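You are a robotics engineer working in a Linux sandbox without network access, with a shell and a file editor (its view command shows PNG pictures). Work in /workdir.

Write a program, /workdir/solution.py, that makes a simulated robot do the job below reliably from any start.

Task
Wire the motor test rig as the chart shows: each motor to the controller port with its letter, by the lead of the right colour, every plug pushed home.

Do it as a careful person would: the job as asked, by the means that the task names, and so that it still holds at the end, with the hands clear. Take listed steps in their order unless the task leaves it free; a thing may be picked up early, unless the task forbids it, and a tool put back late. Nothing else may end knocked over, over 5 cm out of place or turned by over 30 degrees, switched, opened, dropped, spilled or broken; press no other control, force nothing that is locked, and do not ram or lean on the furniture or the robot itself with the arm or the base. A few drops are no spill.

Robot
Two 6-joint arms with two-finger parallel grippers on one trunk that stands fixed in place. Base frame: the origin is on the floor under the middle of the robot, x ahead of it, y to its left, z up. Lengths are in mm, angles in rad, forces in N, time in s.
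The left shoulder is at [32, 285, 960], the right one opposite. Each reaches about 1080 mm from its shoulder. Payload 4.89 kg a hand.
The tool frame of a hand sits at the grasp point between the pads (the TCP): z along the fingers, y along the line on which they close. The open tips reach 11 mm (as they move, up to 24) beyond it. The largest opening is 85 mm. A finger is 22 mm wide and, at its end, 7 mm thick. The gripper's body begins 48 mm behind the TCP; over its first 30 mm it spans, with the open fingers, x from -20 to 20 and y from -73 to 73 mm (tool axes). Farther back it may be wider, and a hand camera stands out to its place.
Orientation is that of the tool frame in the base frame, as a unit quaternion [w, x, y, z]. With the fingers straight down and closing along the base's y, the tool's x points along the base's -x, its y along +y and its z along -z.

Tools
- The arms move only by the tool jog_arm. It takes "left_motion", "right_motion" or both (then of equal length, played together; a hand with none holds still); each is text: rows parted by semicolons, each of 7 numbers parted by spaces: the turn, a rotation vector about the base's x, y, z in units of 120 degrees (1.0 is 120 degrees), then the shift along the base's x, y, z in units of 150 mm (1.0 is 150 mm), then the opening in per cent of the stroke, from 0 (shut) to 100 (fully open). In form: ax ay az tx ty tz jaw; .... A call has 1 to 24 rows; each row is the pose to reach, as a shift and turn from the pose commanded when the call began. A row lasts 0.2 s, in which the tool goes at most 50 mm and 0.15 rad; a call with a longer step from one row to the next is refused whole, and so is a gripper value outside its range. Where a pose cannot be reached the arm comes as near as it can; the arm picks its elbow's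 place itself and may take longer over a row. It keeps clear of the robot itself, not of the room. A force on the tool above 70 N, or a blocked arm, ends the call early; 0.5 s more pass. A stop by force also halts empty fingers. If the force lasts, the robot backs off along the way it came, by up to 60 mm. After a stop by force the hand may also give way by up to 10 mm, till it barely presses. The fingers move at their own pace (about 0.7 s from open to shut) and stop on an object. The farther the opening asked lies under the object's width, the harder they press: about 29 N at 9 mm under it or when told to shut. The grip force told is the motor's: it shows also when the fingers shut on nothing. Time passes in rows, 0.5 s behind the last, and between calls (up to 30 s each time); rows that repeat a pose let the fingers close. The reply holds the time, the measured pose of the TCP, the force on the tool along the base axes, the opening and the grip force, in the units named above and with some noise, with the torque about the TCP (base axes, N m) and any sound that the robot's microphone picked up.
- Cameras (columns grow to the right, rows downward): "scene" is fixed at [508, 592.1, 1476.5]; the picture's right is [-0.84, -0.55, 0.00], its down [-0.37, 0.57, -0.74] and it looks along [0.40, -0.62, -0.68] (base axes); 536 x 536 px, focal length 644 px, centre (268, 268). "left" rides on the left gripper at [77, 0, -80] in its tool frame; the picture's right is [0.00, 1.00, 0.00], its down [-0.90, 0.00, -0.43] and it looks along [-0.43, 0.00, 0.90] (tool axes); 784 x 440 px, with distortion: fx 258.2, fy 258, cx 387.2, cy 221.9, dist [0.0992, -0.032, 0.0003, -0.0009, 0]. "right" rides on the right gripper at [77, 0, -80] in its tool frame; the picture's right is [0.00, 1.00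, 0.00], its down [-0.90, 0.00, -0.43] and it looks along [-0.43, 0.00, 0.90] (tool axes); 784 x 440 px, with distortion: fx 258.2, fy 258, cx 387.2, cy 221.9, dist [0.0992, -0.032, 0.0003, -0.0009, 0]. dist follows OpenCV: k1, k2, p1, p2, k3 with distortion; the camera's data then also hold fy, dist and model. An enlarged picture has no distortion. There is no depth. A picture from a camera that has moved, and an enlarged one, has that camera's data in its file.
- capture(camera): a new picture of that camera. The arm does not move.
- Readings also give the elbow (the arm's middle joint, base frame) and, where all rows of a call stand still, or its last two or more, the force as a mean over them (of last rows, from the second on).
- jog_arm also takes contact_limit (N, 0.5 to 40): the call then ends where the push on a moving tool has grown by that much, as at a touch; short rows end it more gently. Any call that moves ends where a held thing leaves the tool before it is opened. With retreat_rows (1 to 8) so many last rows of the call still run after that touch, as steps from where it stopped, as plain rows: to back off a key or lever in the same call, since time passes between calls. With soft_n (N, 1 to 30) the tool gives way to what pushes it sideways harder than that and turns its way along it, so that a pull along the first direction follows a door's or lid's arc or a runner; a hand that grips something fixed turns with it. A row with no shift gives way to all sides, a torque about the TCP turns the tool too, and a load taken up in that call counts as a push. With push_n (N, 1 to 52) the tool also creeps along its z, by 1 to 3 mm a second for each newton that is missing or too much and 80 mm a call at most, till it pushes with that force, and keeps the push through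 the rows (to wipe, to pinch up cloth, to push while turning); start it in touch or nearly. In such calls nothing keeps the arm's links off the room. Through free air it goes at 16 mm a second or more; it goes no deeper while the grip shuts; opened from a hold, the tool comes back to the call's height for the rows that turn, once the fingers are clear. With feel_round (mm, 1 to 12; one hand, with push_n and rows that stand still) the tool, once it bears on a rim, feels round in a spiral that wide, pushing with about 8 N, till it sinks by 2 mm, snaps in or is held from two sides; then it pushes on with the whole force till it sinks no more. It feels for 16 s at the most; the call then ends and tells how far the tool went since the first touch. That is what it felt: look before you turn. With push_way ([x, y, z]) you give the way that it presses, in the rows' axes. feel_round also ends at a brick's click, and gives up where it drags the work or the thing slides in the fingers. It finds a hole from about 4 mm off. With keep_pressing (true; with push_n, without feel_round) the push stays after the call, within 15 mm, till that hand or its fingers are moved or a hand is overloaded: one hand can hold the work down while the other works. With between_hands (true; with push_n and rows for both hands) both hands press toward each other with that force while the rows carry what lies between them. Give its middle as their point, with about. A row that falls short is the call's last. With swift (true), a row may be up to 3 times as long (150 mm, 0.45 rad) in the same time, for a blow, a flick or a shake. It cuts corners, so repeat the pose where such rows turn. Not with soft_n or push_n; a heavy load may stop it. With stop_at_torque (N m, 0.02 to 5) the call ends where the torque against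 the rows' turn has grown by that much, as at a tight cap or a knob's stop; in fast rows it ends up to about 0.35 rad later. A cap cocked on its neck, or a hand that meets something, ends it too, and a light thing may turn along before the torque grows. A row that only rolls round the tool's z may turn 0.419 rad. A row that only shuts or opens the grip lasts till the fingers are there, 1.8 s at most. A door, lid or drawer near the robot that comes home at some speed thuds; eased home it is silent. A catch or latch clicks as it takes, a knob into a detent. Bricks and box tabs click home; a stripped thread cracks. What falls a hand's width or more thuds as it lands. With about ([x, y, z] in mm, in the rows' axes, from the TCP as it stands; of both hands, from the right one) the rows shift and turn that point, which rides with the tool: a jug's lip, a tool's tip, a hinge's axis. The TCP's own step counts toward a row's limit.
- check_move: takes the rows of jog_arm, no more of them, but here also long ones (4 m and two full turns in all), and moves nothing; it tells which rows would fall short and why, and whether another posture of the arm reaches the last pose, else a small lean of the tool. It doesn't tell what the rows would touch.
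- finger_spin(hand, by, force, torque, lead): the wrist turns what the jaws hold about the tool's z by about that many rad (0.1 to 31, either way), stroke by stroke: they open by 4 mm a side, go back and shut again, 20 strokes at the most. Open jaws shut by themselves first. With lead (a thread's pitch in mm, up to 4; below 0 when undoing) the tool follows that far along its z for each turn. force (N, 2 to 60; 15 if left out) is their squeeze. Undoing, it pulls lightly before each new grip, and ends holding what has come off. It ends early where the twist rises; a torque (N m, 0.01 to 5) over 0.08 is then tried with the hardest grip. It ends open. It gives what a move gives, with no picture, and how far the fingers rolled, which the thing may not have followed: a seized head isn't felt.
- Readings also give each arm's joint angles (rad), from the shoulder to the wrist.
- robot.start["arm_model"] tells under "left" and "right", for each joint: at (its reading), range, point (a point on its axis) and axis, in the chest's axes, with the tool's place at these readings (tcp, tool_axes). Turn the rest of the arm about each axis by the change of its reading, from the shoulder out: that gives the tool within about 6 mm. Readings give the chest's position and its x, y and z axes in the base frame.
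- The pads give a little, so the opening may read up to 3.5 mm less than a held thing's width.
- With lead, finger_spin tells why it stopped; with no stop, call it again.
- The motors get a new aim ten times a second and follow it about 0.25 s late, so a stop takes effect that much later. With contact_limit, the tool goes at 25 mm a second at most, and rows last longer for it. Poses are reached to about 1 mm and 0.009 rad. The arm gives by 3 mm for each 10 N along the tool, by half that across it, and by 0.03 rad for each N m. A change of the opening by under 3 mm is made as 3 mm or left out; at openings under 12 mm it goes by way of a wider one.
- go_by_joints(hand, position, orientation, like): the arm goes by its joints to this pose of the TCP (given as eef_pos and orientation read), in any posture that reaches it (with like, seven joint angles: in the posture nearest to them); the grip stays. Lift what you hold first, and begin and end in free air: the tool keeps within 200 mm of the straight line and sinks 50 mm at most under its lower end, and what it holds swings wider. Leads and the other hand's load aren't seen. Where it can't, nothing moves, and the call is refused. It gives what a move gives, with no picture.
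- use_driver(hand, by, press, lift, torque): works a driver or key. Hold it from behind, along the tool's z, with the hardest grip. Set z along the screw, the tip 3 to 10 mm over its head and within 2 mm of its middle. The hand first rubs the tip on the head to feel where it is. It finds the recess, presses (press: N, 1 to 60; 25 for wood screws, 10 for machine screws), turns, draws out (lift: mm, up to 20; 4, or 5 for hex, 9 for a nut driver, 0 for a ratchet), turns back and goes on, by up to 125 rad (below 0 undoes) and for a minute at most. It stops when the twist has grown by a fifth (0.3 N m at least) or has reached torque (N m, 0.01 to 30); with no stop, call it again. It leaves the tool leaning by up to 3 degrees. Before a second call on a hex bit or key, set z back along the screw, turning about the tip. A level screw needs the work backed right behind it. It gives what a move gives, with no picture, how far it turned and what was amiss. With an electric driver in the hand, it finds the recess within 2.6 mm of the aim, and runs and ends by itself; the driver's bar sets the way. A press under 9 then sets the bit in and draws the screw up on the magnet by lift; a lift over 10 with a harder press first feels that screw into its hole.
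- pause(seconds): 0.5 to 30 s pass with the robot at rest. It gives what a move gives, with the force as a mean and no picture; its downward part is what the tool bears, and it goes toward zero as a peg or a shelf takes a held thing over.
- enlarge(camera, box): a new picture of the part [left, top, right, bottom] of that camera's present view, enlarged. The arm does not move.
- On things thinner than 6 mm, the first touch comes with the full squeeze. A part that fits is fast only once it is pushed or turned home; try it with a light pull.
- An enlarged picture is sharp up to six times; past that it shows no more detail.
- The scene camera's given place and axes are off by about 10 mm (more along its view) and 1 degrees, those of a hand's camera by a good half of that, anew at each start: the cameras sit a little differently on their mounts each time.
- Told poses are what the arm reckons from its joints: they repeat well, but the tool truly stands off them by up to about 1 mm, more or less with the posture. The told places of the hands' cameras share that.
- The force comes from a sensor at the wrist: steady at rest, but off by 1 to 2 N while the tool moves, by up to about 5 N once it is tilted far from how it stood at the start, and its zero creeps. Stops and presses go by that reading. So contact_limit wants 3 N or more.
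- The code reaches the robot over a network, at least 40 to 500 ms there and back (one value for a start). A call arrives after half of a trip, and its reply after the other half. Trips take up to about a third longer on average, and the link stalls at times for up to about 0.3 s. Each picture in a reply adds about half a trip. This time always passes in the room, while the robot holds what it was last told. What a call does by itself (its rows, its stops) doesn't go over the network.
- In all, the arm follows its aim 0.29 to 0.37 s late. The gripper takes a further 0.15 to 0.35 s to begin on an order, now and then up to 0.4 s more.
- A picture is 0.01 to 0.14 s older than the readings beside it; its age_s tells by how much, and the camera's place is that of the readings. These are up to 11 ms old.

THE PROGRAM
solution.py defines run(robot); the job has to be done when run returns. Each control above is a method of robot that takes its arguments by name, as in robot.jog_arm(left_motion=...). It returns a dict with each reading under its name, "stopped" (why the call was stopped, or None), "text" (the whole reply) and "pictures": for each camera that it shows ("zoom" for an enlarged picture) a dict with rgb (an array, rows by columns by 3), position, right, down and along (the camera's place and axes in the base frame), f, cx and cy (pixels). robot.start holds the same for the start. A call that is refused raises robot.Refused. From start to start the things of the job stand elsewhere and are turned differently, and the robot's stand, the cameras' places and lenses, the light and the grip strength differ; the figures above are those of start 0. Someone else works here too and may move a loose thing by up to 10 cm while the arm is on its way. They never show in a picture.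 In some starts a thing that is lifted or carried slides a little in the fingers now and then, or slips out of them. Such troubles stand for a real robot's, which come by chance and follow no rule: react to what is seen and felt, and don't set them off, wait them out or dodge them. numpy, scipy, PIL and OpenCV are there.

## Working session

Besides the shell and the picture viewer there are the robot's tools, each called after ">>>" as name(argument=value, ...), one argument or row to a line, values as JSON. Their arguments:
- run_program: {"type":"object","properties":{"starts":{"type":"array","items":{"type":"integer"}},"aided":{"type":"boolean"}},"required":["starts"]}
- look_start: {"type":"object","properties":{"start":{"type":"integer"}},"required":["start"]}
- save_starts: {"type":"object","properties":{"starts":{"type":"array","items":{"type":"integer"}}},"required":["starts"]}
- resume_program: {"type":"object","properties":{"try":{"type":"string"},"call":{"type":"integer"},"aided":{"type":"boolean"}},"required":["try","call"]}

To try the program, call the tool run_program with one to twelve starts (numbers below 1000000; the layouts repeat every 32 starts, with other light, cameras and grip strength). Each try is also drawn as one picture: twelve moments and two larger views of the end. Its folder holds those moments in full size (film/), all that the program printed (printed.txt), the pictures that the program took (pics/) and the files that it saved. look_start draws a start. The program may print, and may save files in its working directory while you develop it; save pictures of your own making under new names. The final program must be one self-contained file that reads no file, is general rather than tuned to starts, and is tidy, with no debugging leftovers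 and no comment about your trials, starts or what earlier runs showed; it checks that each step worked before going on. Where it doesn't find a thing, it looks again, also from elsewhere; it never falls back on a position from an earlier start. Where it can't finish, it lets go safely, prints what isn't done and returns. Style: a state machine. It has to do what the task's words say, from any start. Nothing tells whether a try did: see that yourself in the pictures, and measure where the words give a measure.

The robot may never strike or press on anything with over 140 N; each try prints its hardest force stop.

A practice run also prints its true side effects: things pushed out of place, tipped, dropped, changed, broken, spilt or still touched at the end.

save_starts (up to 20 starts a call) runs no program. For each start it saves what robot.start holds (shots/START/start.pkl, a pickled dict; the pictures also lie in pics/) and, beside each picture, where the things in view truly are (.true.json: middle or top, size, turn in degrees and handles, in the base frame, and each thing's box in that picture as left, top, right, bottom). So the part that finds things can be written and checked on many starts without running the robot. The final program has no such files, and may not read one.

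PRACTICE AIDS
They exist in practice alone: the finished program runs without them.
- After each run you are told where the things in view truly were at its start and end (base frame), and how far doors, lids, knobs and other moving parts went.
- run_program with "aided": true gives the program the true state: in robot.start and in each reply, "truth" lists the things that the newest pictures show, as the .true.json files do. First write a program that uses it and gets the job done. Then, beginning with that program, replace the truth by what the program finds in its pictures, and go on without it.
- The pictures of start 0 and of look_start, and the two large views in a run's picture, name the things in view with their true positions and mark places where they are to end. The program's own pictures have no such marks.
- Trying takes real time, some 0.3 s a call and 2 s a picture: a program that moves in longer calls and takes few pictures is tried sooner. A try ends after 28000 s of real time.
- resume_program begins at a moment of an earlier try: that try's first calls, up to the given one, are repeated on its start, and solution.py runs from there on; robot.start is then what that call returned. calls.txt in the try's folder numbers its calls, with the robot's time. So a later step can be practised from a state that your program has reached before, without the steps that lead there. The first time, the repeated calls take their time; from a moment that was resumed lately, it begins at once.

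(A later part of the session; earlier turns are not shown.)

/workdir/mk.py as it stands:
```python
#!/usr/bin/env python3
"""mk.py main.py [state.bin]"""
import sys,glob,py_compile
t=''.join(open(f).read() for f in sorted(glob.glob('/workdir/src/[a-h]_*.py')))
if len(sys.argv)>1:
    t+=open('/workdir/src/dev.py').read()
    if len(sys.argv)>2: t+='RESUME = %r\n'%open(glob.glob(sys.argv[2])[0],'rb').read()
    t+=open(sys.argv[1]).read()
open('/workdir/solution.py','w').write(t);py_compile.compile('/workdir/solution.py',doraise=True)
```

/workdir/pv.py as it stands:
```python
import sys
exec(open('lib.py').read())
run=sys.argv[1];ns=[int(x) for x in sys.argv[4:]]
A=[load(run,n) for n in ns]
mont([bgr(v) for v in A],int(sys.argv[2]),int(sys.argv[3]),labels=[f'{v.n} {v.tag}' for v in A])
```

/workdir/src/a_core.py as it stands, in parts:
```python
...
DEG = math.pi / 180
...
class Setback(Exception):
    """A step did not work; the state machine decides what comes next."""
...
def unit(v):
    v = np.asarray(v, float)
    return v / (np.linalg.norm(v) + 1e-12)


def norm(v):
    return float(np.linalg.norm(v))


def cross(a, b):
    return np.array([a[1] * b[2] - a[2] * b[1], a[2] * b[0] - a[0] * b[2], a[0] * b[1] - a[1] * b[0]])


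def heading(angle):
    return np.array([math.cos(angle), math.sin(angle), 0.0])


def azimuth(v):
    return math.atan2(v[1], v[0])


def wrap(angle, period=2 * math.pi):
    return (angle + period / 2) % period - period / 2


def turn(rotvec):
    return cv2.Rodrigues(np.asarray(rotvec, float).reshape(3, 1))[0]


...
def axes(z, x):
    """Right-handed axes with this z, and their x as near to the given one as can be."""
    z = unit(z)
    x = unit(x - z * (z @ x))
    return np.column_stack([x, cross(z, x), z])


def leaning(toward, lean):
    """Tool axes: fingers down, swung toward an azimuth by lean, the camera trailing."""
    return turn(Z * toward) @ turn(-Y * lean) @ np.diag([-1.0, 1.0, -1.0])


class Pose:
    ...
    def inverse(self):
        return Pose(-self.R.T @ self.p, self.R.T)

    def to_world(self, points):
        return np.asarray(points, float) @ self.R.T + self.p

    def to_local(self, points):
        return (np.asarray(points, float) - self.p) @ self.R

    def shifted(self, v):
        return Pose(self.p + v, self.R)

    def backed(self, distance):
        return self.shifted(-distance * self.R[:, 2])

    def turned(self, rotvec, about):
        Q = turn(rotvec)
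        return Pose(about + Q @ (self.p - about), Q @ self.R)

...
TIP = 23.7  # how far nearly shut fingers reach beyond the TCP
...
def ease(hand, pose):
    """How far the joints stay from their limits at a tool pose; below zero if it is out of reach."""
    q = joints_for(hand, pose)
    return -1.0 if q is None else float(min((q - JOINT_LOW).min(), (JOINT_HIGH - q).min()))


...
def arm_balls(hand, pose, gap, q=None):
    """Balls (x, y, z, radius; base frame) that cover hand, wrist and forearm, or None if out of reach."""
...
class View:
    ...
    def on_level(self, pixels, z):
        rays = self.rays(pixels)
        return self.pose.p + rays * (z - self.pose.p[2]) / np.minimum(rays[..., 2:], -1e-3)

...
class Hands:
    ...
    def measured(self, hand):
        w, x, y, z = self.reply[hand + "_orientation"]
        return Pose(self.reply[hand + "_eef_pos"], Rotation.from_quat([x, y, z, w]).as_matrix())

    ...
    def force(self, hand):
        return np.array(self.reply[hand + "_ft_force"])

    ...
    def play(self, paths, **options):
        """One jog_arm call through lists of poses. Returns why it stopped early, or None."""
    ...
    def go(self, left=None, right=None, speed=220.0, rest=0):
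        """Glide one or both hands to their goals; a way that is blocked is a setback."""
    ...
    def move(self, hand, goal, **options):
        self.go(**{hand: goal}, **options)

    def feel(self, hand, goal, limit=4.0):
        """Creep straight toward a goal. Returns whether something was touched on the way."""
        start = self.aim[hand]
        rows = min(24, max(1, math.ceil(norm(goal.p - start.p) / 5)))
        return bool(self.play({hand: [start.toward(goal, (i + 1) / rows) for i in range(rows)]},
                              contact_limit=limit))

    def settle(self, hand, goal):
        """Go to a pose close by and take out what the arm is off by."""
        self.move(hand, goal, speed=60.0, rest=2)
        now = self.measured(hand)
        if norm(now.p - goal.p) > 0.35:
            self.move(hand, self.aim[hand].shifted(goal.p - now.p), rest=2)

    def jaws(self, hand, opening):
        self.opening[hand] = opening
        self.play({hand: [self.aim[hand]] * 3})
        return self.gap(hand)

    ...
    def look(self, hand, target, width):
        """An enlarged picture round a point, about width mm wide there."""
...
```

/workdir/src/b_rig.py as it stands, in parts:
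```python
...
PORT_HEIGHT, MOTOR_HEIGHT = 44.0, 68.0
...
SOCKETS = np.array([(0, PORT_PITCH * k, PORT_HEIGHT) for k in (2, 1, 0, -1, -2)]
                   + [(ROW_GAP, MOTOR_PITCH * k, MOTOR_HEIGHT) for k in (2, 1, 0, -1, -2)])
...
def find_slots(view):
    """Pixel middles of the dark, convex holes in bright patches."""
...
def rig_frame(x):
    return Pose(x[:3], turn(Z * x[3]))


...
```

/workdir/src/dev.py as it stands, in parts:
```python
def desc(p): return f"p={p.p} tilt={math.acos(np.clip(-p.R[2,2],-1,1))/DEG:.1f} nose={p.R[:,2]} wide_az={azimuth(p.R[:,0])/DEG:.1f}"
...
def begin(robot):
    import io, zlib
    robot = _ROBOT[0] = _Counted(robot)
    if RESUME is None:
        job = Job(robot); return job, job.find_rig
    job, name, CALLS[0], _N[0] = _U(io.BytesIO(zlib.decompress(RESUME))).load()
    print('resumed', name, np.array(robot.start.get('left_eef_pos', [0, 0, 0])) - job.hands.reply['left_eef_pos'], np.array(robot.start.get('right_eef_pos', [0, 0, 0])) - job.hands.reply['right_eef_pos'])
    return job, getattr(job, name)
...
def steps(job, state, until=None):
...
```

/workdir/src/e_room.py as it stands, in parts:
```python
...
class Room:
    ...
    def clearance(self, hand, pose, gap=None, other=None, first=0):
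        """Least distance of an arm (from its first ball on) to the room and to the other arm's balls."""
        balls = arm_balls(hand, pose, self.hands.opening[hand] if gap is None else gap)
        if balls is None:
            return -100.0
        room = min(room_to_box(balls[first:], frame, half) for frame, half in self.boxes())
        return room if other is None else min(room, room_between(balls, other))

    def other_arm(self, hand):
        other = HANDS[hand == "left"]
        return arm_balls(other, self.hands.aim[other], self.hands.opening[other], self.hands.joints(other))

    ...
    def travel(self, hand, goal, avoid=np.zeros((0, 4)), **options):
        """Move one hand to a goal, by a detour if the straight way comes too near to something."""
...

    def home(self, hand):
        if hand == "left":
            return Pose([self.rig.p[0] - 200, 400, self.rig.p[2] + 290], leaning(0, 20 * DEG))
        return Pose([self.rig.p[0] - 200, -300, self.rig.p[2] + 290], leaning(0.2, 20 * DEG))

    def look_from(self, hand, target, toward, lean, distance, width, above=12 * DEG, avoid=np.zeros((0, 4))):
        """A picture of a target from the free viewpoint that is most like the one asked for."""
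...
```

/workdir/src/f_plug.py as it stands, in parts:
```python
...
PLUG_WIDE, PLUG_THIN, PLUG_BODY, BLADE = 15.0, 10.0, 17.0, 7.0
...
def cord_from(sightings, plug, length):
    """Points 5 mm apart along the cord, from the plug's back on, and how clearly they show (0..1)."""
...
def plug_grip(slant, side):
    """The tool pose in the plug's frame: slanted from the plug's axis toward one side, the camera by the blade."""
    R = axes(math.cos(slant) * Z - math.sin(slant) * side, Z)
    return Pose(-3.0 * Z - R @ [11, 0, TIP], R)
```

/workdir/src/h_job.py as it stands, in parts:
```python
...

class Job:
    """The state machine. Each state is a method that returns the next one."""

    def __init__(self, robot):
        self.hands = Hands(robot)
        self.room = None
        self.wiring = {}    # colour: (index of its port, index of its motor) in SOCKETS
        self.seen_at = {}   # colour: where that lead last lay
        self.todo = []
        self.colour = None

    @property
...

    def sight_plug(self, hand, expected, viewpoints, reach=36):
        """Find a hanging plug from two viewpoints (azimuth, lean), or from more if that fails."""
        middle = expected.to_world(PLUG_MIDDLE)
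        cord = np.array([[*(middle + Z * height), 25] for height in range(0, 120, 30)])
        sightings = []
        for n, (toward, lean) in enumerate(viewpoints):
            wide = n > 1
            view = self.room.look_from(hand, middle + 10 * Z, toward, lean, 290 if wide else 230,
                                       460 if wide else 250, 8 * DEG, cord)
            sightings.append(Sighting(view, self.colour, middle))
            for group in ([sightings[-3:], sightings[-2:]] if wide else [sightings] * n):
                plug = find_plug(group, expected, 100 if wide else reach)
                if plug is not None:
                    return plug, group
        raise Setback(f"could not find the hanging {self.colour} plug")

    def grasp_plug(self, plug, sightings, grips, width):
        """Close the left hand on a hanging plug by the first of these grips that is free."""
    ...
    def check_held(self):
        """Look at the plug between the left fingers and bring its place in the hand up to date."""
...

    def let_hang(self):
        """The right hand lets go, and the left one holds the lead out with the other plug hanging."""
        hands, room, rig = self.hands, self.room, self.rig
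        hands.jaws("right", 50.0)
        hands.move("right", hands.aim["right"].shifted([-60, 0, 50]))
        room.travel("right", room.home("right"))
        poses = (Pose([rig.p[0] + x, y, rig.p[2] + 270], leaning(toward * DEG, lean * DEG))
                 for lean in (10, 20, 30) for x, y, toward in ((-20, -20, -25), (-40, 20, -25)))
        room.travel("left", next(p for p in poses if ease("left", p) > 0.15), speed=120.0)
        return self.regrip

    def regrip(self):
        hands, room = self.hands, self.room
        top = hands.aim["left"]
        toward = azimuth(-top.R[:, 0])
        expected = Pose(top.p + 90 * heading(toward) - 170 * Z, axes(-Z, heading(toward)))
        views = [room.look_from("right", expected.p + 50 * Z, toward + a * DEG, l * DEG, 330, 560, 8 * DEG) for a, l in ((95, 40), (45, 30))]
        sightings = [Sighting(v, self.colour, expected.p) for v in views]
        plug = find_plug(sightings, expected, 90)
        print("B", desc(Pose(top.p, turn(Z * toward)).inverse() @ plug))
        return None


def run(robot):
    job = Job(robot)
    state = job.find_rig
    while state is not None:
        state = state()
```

>>> resume_program(
  try="010_start13",
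  call=45,
)

```text
start 13: the program ran to its end; ended at 212 s after 53 calls; force stops 0; side effects: none; picture: runs/012_start13/film.png
truly, at the start (base frame, mm): red lead middle [933.0, 142.0, 752.0]; red plug middle [1026.0, 148.0, 755.0], turned -6.0 degrees; red plug middle [1022.0, 114.0, 755.0], turned 8.0 degrees; green lead middle [932.0, 48.0, 752.0]; green plug middle [1021.0, 78.0, 755.0], turned 1.0 degrees; green plug middle [1026.0, 44.0, 755.0], turned 14.0 degrees; blue lead middle [798.0, -48.0, 752.0]; blue plug middle [890.0, -35.0, 755.0], turned -6.0 degrees; blue plug middle [889.0, -69.0, 755.0], turned 4.0 degrees; yellow lead middle [943.0, -106.0, 753.0]; yellow plug middle [1024.0, -61.0, 755.0], turned -162.0 degrees; yellow plug middle [1034.0, -93.0, 755.0], turned 167.0 degrees; white lead middle [848.0, -126.0, 752.0]; white plug middle [942.0, -122.0, 755.0], turned -11.0 degrees; white plug middle [937.0, -155.0, 755.0], turned 1.0 degrees; motor test rig middle [878.0, 337.0, 783.0], turned -86.0 degrees
truly, at the end (base frame, mm): red lead middle [933.0, 142.0, 752.0]; red plug middle [1026.0, 148.0, 755.0], turned -6.0 degrees; red plug middle [1022.0, 114.0, 755.0], turned 8.0 degrees; green lead middle [905.0, 364.0, 844.0]; green plug middle [840.0, 371.0, 798.0], turned -86.0 degrees; green plug middle [873.0, 293.0, 774.0], turned -74.0 degrees; blue lead middle [798.0, -48.0, 752.0]; blue plug middle [890.0, -34.0, 755.0], turned 173.0 degrees; blue plug middle [889.0, -69.0, 755.0], turned 4.0 degrees; yellow lead middle [943.0, -106.0, 753.0]; yellow plug middle [1024.0, -61.0, 755.0], turned -162.0 degrees; yellow plug middle [1034.0, -93.0, 755.0], turned 167.0 degrees; white lead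 middle [848.0, -126.0, 752.0]; white plug middle [942.0, -122.0, 755.0], turned -11.0 degrees; white plug middle [937.0, -155.0, 755.0], turned 1.0 degrees; motor test rig middle [878.0, 337.0, 783.0], turned -86.0 degrees
resumed regrip [ 0.  -0.1  0.3] [-0.2  0.1  0.1]
(0, 0, 0, 0) [-0.27  0.22 11.69] [-0.68 -0.1   5.94] [ 0.3 -2.3  6.2] []
(0, 1.2, 0, 0) [-0.12  2.21 11.89] [-0.37  2.04  7.06] [-1.1 -0.3  9.3] []
(0, -1.2, 0, 0) [-0.71 -0.25 11.79] [-0.59 -0.25  5.64] [-0.8 -0.1  6.6] []
(0, 2.2, 0, 0) [-0.48  2.84 11.89] [-0.61  2.86  7.26] [-0.9  0.3  9.4] []
(0, -2.2, 0, 0) [-0.57 -1.47 12.06] [-0.21 -0.53  5.84] [-0.7  2.3  7. ] []
(1.5, 0, 0, 0) [ 1.23  1.11 11.56] [ 0.81 -0.37  6.44] [-0.5 -1.9  7.4] []
(-1.5, 0, 0, 0) [-1.57  0.32 11.49] [-1.55 -0.4   6.76] [-0.2 -2.4  7.3] []
(2.5, 0, 0, 0) [ 1.49  0.59 11.66] [1.24 0.41 7.17] [-1.1  0.3 10. ] []
(-2.5, 0, 0, 0) [-2.65  0.6  11.99] [-2.7   0.31  7.06] [-1.2 -0.6  9.3] []
(0, 0, 8, 0) [-0.73  0.54 11.56] [-0.61 -0.17  6.33] [ 0.1 -2.3  6.5] []
(0, 0, 16, 0) [-0.43  1.04 11.56] [-0.4  -0.23  6.65] [ 0.7 -3.2  8. ] []
(0, 0, 0, 8) [-0.49  0.27 11.69] [-0.61 -0.33  6.02] [ 0.6 -2.5  7.3] []
(0, 0, 0, -15) [-0.36  0.08 11.34] [-0.31 -0.18  5.47] [ 0.2 -2.6  5.6] []
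[-0.13 -0.52  0.11] [-3.5  0.   2.6] ['the left tool went since the first touch: [-1.8, -3.1, -7.3]', 'heard: snap', 'stopped in row 3 (left hand): it sank and bears again, or is held from two sides; the commanded pose is now the measured one'] 196.6
[-0.03 -0.53  0.11] [-2.3 -0.1  2.2] [] 198.7
held 0.5514627024634046 [0.54 0.55 0.2 ] [-0.04 -0.08 -0.  ]
[ 1.11 -0.11 -0.99] [ 0.4  0.5 -0.1] [] 201.4
```

```bash
cd /workdir && ls runs/012_start13 | head -30 | tr '\n' ' '; python3 pv.py 012_start13 2 700 16 17 18 19
```

```text
calls.txt film film.png moves.txt pics printed.txt solution.py v016.pkl v017.pkl v018.pkl v019.pkl 
```

View /workdir/v/a.jpg

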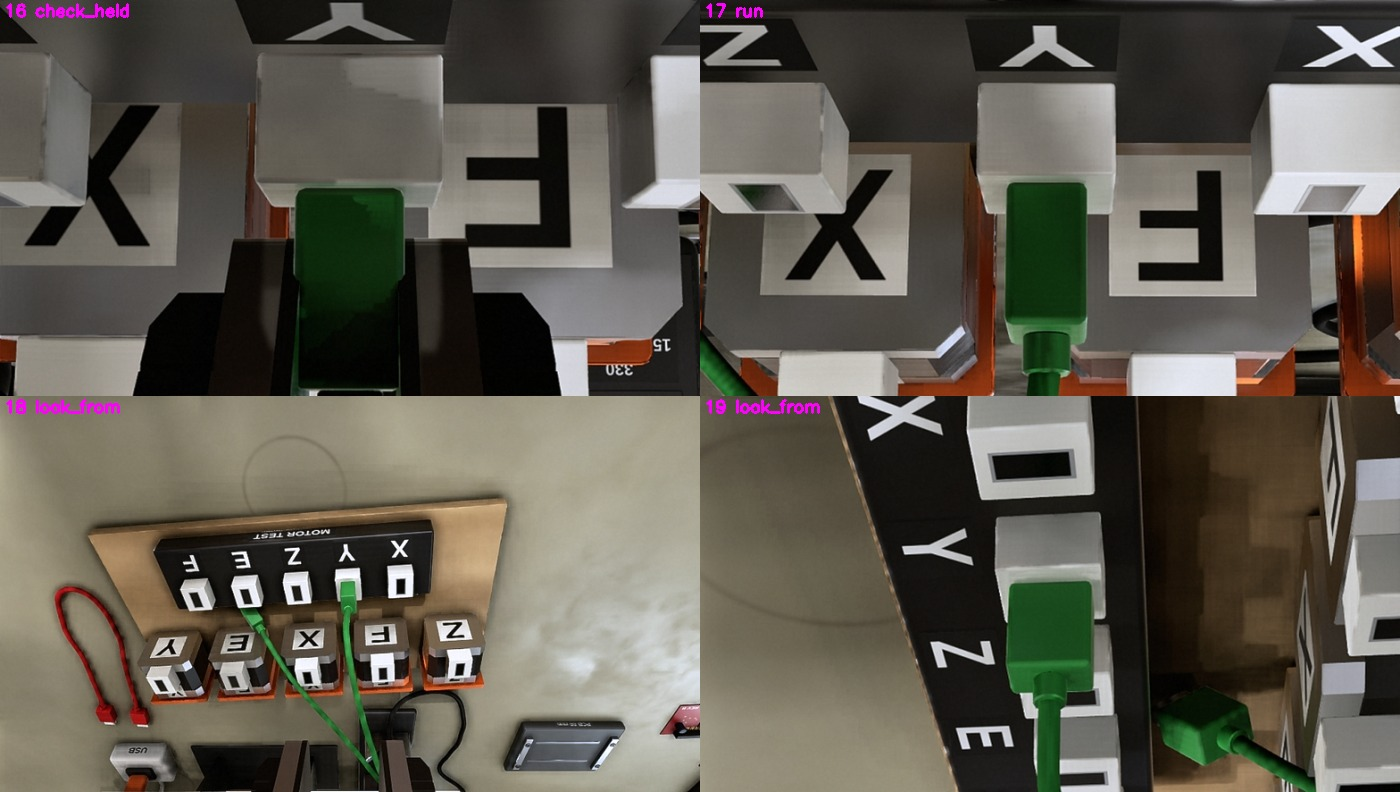

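```bash
cd /workdir && cat >> src/b_rig.py <<'EOF'


def track_rig(view, rig, empty):
    """The rig's frame, brought up to date by the slots of its empty sockets, and the sockets that were seen."""
    slots, empty = find_slots(view), np.array(empty)
    if not len(slots):
        return rig, []
    sockets, yaw = rig.to_world(SOCKETS[empty]), azimuth(rig.R[:, 0])
    found = np.array([view.on_level(slots, z) for z in sockets[:, 2]])

    def pairs(x):
        apart = np.linalg.norm(found - rig_frame(x).to_world(SOCKETS[empty])[:, None], axis=2)
        seen = np.flatnonzero(apart.min(1) < 4.5)
        return seen, found[seen, apart.argmin(1)[seen]]

    def merit(x):
        moved = norm(x[:3] - rig.p) + 100 * abs(x[3] - yaw)
        return len(pairs(x)[0]) - moved / 150 - 1.1 * (moved > 12)

    guesses = [np.r_[rig.p, yaw]]
    for k, spin in itertools.product(range(len(empty)), np.arange(-30, 31, 2) * DEG):
        origins = found[k] - turn(Z * (yaw + spin)) @ SOCKETS[empty[k]]
        guesses += [np.r_[origin, yaw + spin] for origin in origins if norm(origin - rig.p) < 140]
    best = max(guesses, key=merit)
    seen, points = pairs(best)
    if not len(seen):
        return rig, []
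    flat = least_squares(lambda v: np.r_[(rig_frame([*v[:2], rig.p[2], v[2]]).to_world(SOCKETS[empty[seen]]) - points).ravel(),
                                         20 * (v[2] - best[3])], best[[0, 1, 3]], loss="soft_l1", x_scale=[1, 1, 0.01]).x
    return rig_frame([*flat[:2], rig.p[2], flat[2]]), list(empty[seen])
EOF
python3 - <<'EOF'
s=open('/workdir/src/e_room.py').read()
s=s.replace('''    def home(self, hand):''','''    def pair_clearance(self, left, right):
        """Least distance of both arms to the room and to each other at these two poses."""
        if min(ease("left", left), ease("right", right)) < 0.03:
            return -100.0
        balls = arm_balls("right", right, self.hands.opening["right"])
        return min(self.clearance("left", left, other=balls), self.clearance("right", right))

    def together(self, left, right, **options):
        """Move both hands at once, over a raised middle if the straight ways come too near to something."""
        hands = self.hands
        start = (hands.aim["left"], hands.aim["right"])
        wanted = min(15.0, self.pair_clearance(left, right) - 3, max(self.pair_clearance(*start) - 3, 2.0))
        middle = [a.toward(b, 0.5) for a, b in zip(start, (left, right))]
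        best, most = None, 0.0
        for shifts in ([], [(-60 * X, -60 * X)], [(50 * Z - 50 * X,) * 2], [(-40 * X, -40 * X - 50 * Y)], [(-130 * X,) * 2]):
            stops = [start] + [[p.shifted(v) for p, v in zip(middle, pair)] for pair in shifts] + [(left, right)]
            clear = min(self.pair_clearance(a[0].toward(b[0], s), a[1].toward(b[1], s))
                        for a, b in zip(stops, stops[1:]) for s in np.linspace(0, 1, 9)[1:])
            if clear > most:
                best, most = stops[1:], clear
            if best is not None and most >= wanted:
                break
        if best is None:
            raise Setback("the two arms have no free way")
        for stop in best:
            hands.go(*stop, **options)

    def home(self, hand):''')
open('/workdir/src/e_room.py','w').write(s)

s=open('/workdir/src/h_job.py').read()
s=s[:s.index("    def let_hang(self):")]+'''    def let_hang(self):
        """The right hand lets go, and the left one holds the lead out with the other plug hanging."""
        hands, room, rig = self.hands, self.room, self.rig
        options = [(lean + 0.3 * abs(x) + 0.1 * abs(y - aside), Pose([rig.p[0] + x, y, rig.p[2] + 345], leaning(-20 * DEG, lean * DEG)))
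                   for aside in [min(rig.p[1] - 260, -10)] for lean in (10, 18, 26, 34) for x in (0, -20, -40)
                   for y in aside + np.array([0, 30, 60])]
        hang = first_of(options, lambda pose: ease("left", pose) > 0.12)
        if hands.opening["right"] == 0:
            options = [(abs(lean - 25) + abs(toward + 55), Pose(hang.p + 175 * heading(toward * DEG) - 70 * Z, leaning(5 * DEG, lean * DEG)))
                       for lean in (25, 35, 45) for toward in (-55, -70, -85)]
            room.together(hang, first_of(options, lambda pose: room.pair_clearance(hang, pose) > 10), speed=120.0)
            hands.jaws("right", 45.0)
            hands.move("right", hands.aim["right"].shifted([-20, -60, 40]))
        else:
            room.travel("left", hang, speed=120.0)
        return self.regrip

    def regrip(self):
        """The right hand takes the cord a little above the hanging plug."""
        hands, room = self.hands, self.room
        top = hands.aim["left"]
        toward = azimuth(-top.R[:, 0])
        expected = Pose(top.p + 52 * heading(toward) - 240 * Z, axes(-Z - 0.18 * heading(toward), heading(toward)))
        hands.opening["right"] = 60.0
        plug, sightings = self.sight_plug("right", expected, np.radians([(75, 38), (20, 36), (50, 30), (0, 30), (95, 45)]), 15)
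        print("B", desc(Pose(top.p, turn(Z * toward)).inverse() @ plug))
        cord, shown = cord_from(sightings, plug, 70)
        spot, down = cord[13], unit(cord[11] - cord[14])
        hands.opening["right"] = 34.0
        other = room.other_arm("right")
        thin = plug.R[:, 1] * np.sign(plug.R[:, 1] @ heading(toward + 90 * DEG))
        options = []
        for swing, slant in itertools.product((-30, -40, -20, -50, -10, 0), (65, 58, 72)):
            level = heading(azimuth(thin) + swing * DEG)
            R = axes(math.cos(slant * DEG) * down + math.sin(slant * DEG) * unit(level - down * (down @ level)), down)
            options.append((abs(swing + 30) + 2 * abs(slant - 65), Pose(spot - R @ [0, 0, TIP - 12], R)))
        grip = first_of(options, lambda pose: all(
            ease("right", p) > 0.05 and room.clearance("right", p, other=other) > 5 for p in (pose, pose.backed(50))))
        room.travel("right", grip.backed(50), np.column_stack([cord[::4], np.full(len(cord[::4]), 8)]))
        hands.move("right", grip, speed=90.0)
        gap = hands.jaws("right", 0.0)
        print("cord", shown, spot - plug.p, "gap", gap, azimuth(grip.R[:, 2]) / DEG)
        if not 1.2 < gap < 5.5:
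            raise Setback(f"the fingers missed the {self.colour} cord")
        self.dangling = grip.inverse() @ plug
        return self.plug_port

    # ------------------------------------------------------------ into the sockets

    def seat(self, socket, height=0.0):
        """The left tool's pose with its plug so high over a socket: by ports from the front, by motors from the left."""
        poses = [self.rig @ Pose(SOCKETS[socket] + height * Z, axes(-Z, side * X)) @ self.held.inverse() for side in (-1, 1)]
        return max(poses, key=lambda pose: pose.R[:, 2] @ self.rig.R @ (X if socket < 5 else -Y))

    def dangle_pose(self, port, left_poses):
        """Where the right hand holds the second plug, ahead of the rig, while the left hand is at a port."""
        options = []
        for ahead, aside, toward in itertools.product((-85, -105), (-130, -110, -145), (30, 40, 50, 60)):
            place = self.rig.to_world([ahead, SOCKETS[port, 1] + aside, 62])
            upright = turn(cross(self.dangling.R[:, 2], -Z))
            R = axes(-Z, X) @ self.dangling.R.T
            R = turn(Z * (toward * DEG - azimuth(R[:, 2]))) @ R
            pose = Pose(place - R @ self.dangling.p, R)
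            options.append((abs(ahead + 85) + abs(aside + 130) + abs(wrap(azimuth(R @ self.dangling.R[:, 1]) - self.yaw - 90 * DEG, math.pi)) / DEG, pose))
        return first_of(options, lambda pose: all(self.room.pair_clearance(left, pose.shifted(rise * Z)) > 8 and ease("right", pose.shifted(rise * Z)) > 0.08
                                                  for left, rise in left_poses))

    def check_rig(self, socket):
        """Look at the rig from where the left hand is. Returns whether the socket's slot is in plain view."""
        view = self.hands.look("left", self.rig.to_world(SOCKETS[socket]), 300)
        rig, seen = track_rig(view, self.rig, [k for k in range(10) if k not in self.filled])
        print("rig", rig.p - self.rig.p, (azimuth(rig.R[:, 0]) - self.yaw) / DEG, np.array(seen))
        self.room.rig = rig
        return socket in seen

    def push_home(self, socket):
        hands = self.hands
        self.check_held()
        hands.settle("left", self.seat(socket, BLADE + 3))
        print("before", hands.force("left"))
        hands.play({"left": [hands.aim["left"]] * 3}, push_n=35, push_way=[0, 0, -1], feel_round=5)
        off = self.rig.to_local((hands.measured("left") @ self.held).p) - SOCKETS[socket]
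        print("pushed", off, hands.force("left"), [l for l in hands.reply["text"].split("\\n") if not l.startswith(("left", "right", "chest", "clock"))])
        if "snap" not in hands.reply["text"]:
            raise Setback("the plug did not snap home")
        self.filled.append(socket)

    def let_go(self, socket, width):
        hands = self.hands
        hands.jaws("left", width + 11)
        touched = hands.feel("left", hands.aim["left"].backed(45), 4.0)
        print("backed", touched, hands.force("left"))
        hands.look("left", self.rig.to_world(SOCKETS[socket] + 5 * Z), 70)

    def plug_port(self):
        hands, room = self.hands, self.room
        port = self.wiring[self.colour][0]
        high = self.seat(port, 110)
        high = high.turned(self.rig.R[:, 1] * 15 * DEG, high.p).shifted(-20 * X)
        right = self.dangle_pose(port, [(high, 70), (self.seat(port, 25), 0)])
        room.together(high, right.shifted(70 * Z), speed=150.0, rest=2)
        print(self.check_rig(port))
        right = self.dangle_pose(port, [(self.seat(port, 25), 0)])
        room.together(self.seat(port, 25), right, speed=100.0, rest=1)
        self.push_home(port)
        self.let_go(port, PLUG_THIN)
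        hands.move("left", hands.aim["left"].backed(60).shifted(30 * Y))
        return self.take_second

    def take_second(self):
        hands, room = self.hands, self.room
        hands.opening["left"] = 45.0
        expected = hands.measured("right") @ self.dangling
        plug, sightings = self.sight_plug("left", expected, np.radians([(-20, 36), (-80, 32), (-50, 25), (-100, 30), (10, 20)]), reach=24)
        print("B2", desc(plug), plug.p - expected.p)
        side = Y * np.sign(plug.R[1, 1])
        self.grasp_plug(plug, sightings, [plug_grip(a * DEG, side) for a in (33, 38, 44, 28)], PLUG_WIDE)
        hands.jaws("right", 28.0)
        hands.move("right", hands.aim["right"].backed(70), speed=100.0)
        room.travel("right", room.home("right"))
        return self.plug_motor

    def plug_motor(self):
        hands, room = self.hands, self.room
        port, motor = self.wiring[self.colour]
        high = self.seat(motor, 120)
        for ahead, aside in ((-70, -80), (30, -60)):
            place = self.rig.to_world([ahead, SOCKETS[port, 1] + aside, MOTOR_HEIGHT + 125])
            hands.move("left", Pose(place - high.R @ self.held.p, high.R), speed=100.0)
        hands.move("left", high, speed=100.0, rest=2)
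        print(self.check_rig(motor), hands.force("left"))
        hands.move("left", self.seat(motor, 25), speed=80.0, rest=1)
        self.push_home(motor)
        self.let_go(motor, PLUG_WIDE)
        hands.move("left", hands.aim["left"].backed(120), speed=80.0)
        print("out", hands.force("left"))
        room.look_from("left", self.rig.to_world([30, 0, 90]), self.yaw, 30 * DEG, 400, 480)
        room.travel("left", room.home("left"))
        self.todo.remove(self.colour)
        return self.choose_lead if self.todo else None


def run(robot):
    job = Job(robot)
    state = job.find_rig
    while state is not None:
        state = state()
'''
s=s.replace("            upright = turn(cross(self.dangling.R[:, 2], -Z))\n","")
s=s.replace('''class Job:''','''def first_of(options, allowed):
    """The cheapest of some (cost, choice) pairs that is allowed."""
    for _, choice in sorted(options, key=lambda option: option[0]):
        if allowed(choice):
            return choice
    raise Setback("the arms have no pose for this step")


class Job:''')
s=s.replace("        self.colour = None\n","        self.filled = []\n        self.colour = None\n")
s=s.replace("viewpoints, reach=36):","viewpoints, rise=0, reach=36):").replace("middle + 10 * Z, toward, lean, 290 if wide else 230,\n                                       460 if wide else 250,","middle + (10 + rise) * Z, toward, lean, 290 if wide else 230,\n                                       460 if wide else 250 + 3 * rise,")
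open('/workdir/src/h_job.py','w').write(s)
EOF
cat > src/main.py <<'EOF'

def run(robot):
    job, state = begin(robot)
    job.__dict__.setdefault('filled', [])
    try:
        steps(job, state)
    except Setback as e:
        import traceback; print(traceback.format_exc()[-700:])
    print('real', time.time() - _T0)
EOF
./mk.py src/main.py runs/010_start13/state_041_let_hang.bin
```

```text
(no output)
```

>>> resume_program(
  try="010_start13",
  call=41,
)

```text
start 13: the program ran to its end; ended at 150 s after 25 calls; force stops 0; side effects: mr green lead is still touched; picture: runs/013_start13/film.png
truly, at the start (base frame, mm): red lead middle [933.0, 142.0, 752.0]; red plug middle [1026.0, 148.0, 755.0], turned -6.0 degrees; red plug middle [1022.0, 114.0, 755.0], turned 8.0 degrees; green lead middle [932.0, 48.0, 752.0]; green plug middle [1021.0, 78.0, 755.0], turned 1.0 degrees; green plug middle [1026.0, 44.0, 755.0], turned 14.0 degrees; blue lead middle [798.0, -48.0, 752.0]; blue plug middle [890.0, -35.0, 755.0], turned -6.0 degrees; blue plug middle [889.0, -69.0, 755.0], turned 4.0 degrees; yellow lead middle [943.0, -106.0, 753.0]; yellow plug middle [1024.0, -61.0, 755.0], turned -162.0 degrees; yellow plug middle [1034.0, -93.0, 755.0], turned 167.0 degrees; white lead middle [848.0, -126.0, 752.0]; white plug middle [942.0, -122.0, 755.0], turned -11.0 degrees; white plug middle [937.0, -155.0, 755.0], turned 1.0 degrees; motor test rig middle [878.0, 337.0, 783.0], turned -86.0 degrees
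truly, at the end (base frame, mm): red lead middle [933.0, 142.0, 752.0]; red plug middle [1026.0, 148.0, 755.0], turned -6.0 degrees; red plug middle [1022.0, 114.0, 755.0], turned 8.0 degrees; green lead middle [799.0, 278.0, 883.0]; green plug middle [839.0, 371.0, 798.0], turned -87.0 degrees; green plug middle [757.0, 237.0, 825.0], turned 148.0 degrees; blue lead middle [798.0, -48.0, 752.0]; blue plug middle [890.0, -35.0, 755.0], turned -101.0 degrees; blue plug middle [889.0, -69.0, 755.0], turned 4.0 degrees; yellow lead middle [943.0, -106.0, 753.0]; yellow plug middle [1024.0, -61.0, 755.0], turned -162.0 degrees; yellow plug middle [1034.0, -93.0, 755.0], turned 167.0 degrees; white lead middle [848.0, -126.0, 752.0]; white plug middle [942.0, -122.0, 755.0], turned -11.0 degrees; white plug middle [937.0, -155.0, 755.0], turned 1.0 degrees; motor test rig middle [878.0, 337.0, 783.0], turned -86.0 degrees
resumed let_hang [ 0.1 -0.3 -0.2] [-0.2  0.3  0. ]
-- let_hang green call 41 pic 16 t 88.7
-- regrip green call 44 pic 16 t 96.7
plug fit 0.88 0.39 [0.88 0.88 0.82 0.78 0.78 0.74 0.63 0.56]
B p=[  54.02    1.79 -268.55] tilt=19.2 nose=[ 0.26  0.21 -0.94] wide_az=45.1
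cord 0.49536151561396463 [-13.86 -10.94  79.04] gap 1.9 85.39595496135195
-- plug_port green call 51 pic 18 t 113.6
rig [-0.11  0.06  0.  ] -0.2309055932779598 [0 1 2 3 4 5 6 7 8 9]
True
held 0.6932212181528514 [-0.52  0.27  0.21] [-0.35 -0.    0.09]
before [0.1 1.2 0.5]
pushed [-0.28 -0.25  0.62] [-2.4  0.1  2.6] ['the left tool went since the first touch: [-2.7, -0.9, -6.6]', 'heard: snap', 'stopped in row 3 (left hand): it sank and bears again, or is held from two sides; the commanded pose is now the measured one']
backed False [0.2 0.2 0.1]
-- take_second green call 62 pic 21 t 142.3
plug fit 1.38 0.64 [1.38 1.37 1.36 1.32 0.94 0.9  0.75 0.67]
B2 p=[755.53 238.66 819.99] tilt=20.3 nose=[-0.16  0.31 -0.94] wide_az=58.5 [-8.91  2.64 10.32]
Traceback (most recent call last):
  File "solution.py", line 1541, in run
    steps(job, state)
    ~~~~~^^^^^^^^^^^^
  File "solution.py", line 1532, in steps
    state = state()
  File "solution.py", line 1423, in take_second
    self.grasp_plug(plug, sightings, [plug_grip(a * DEG, side) for a in (33, 38, 44, 28)], PLUG_WIDE)
    ~~~~~~~~~~~~~~~^^^^^^^^^^^^^^^^^^^^^^^^^^^^^^^^^^^^^^^^^^^^^^^^^^^^^^^^^^^^^^^^^^^^^^^^^^^^^^^^^^
  File "solution.py", line 1272, in grasp_plug
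    raise Setback("the left hand cannot get at the plug")
<run_path>.Setback: the left hand cannot get at the plug

real 270.32877945899963
```

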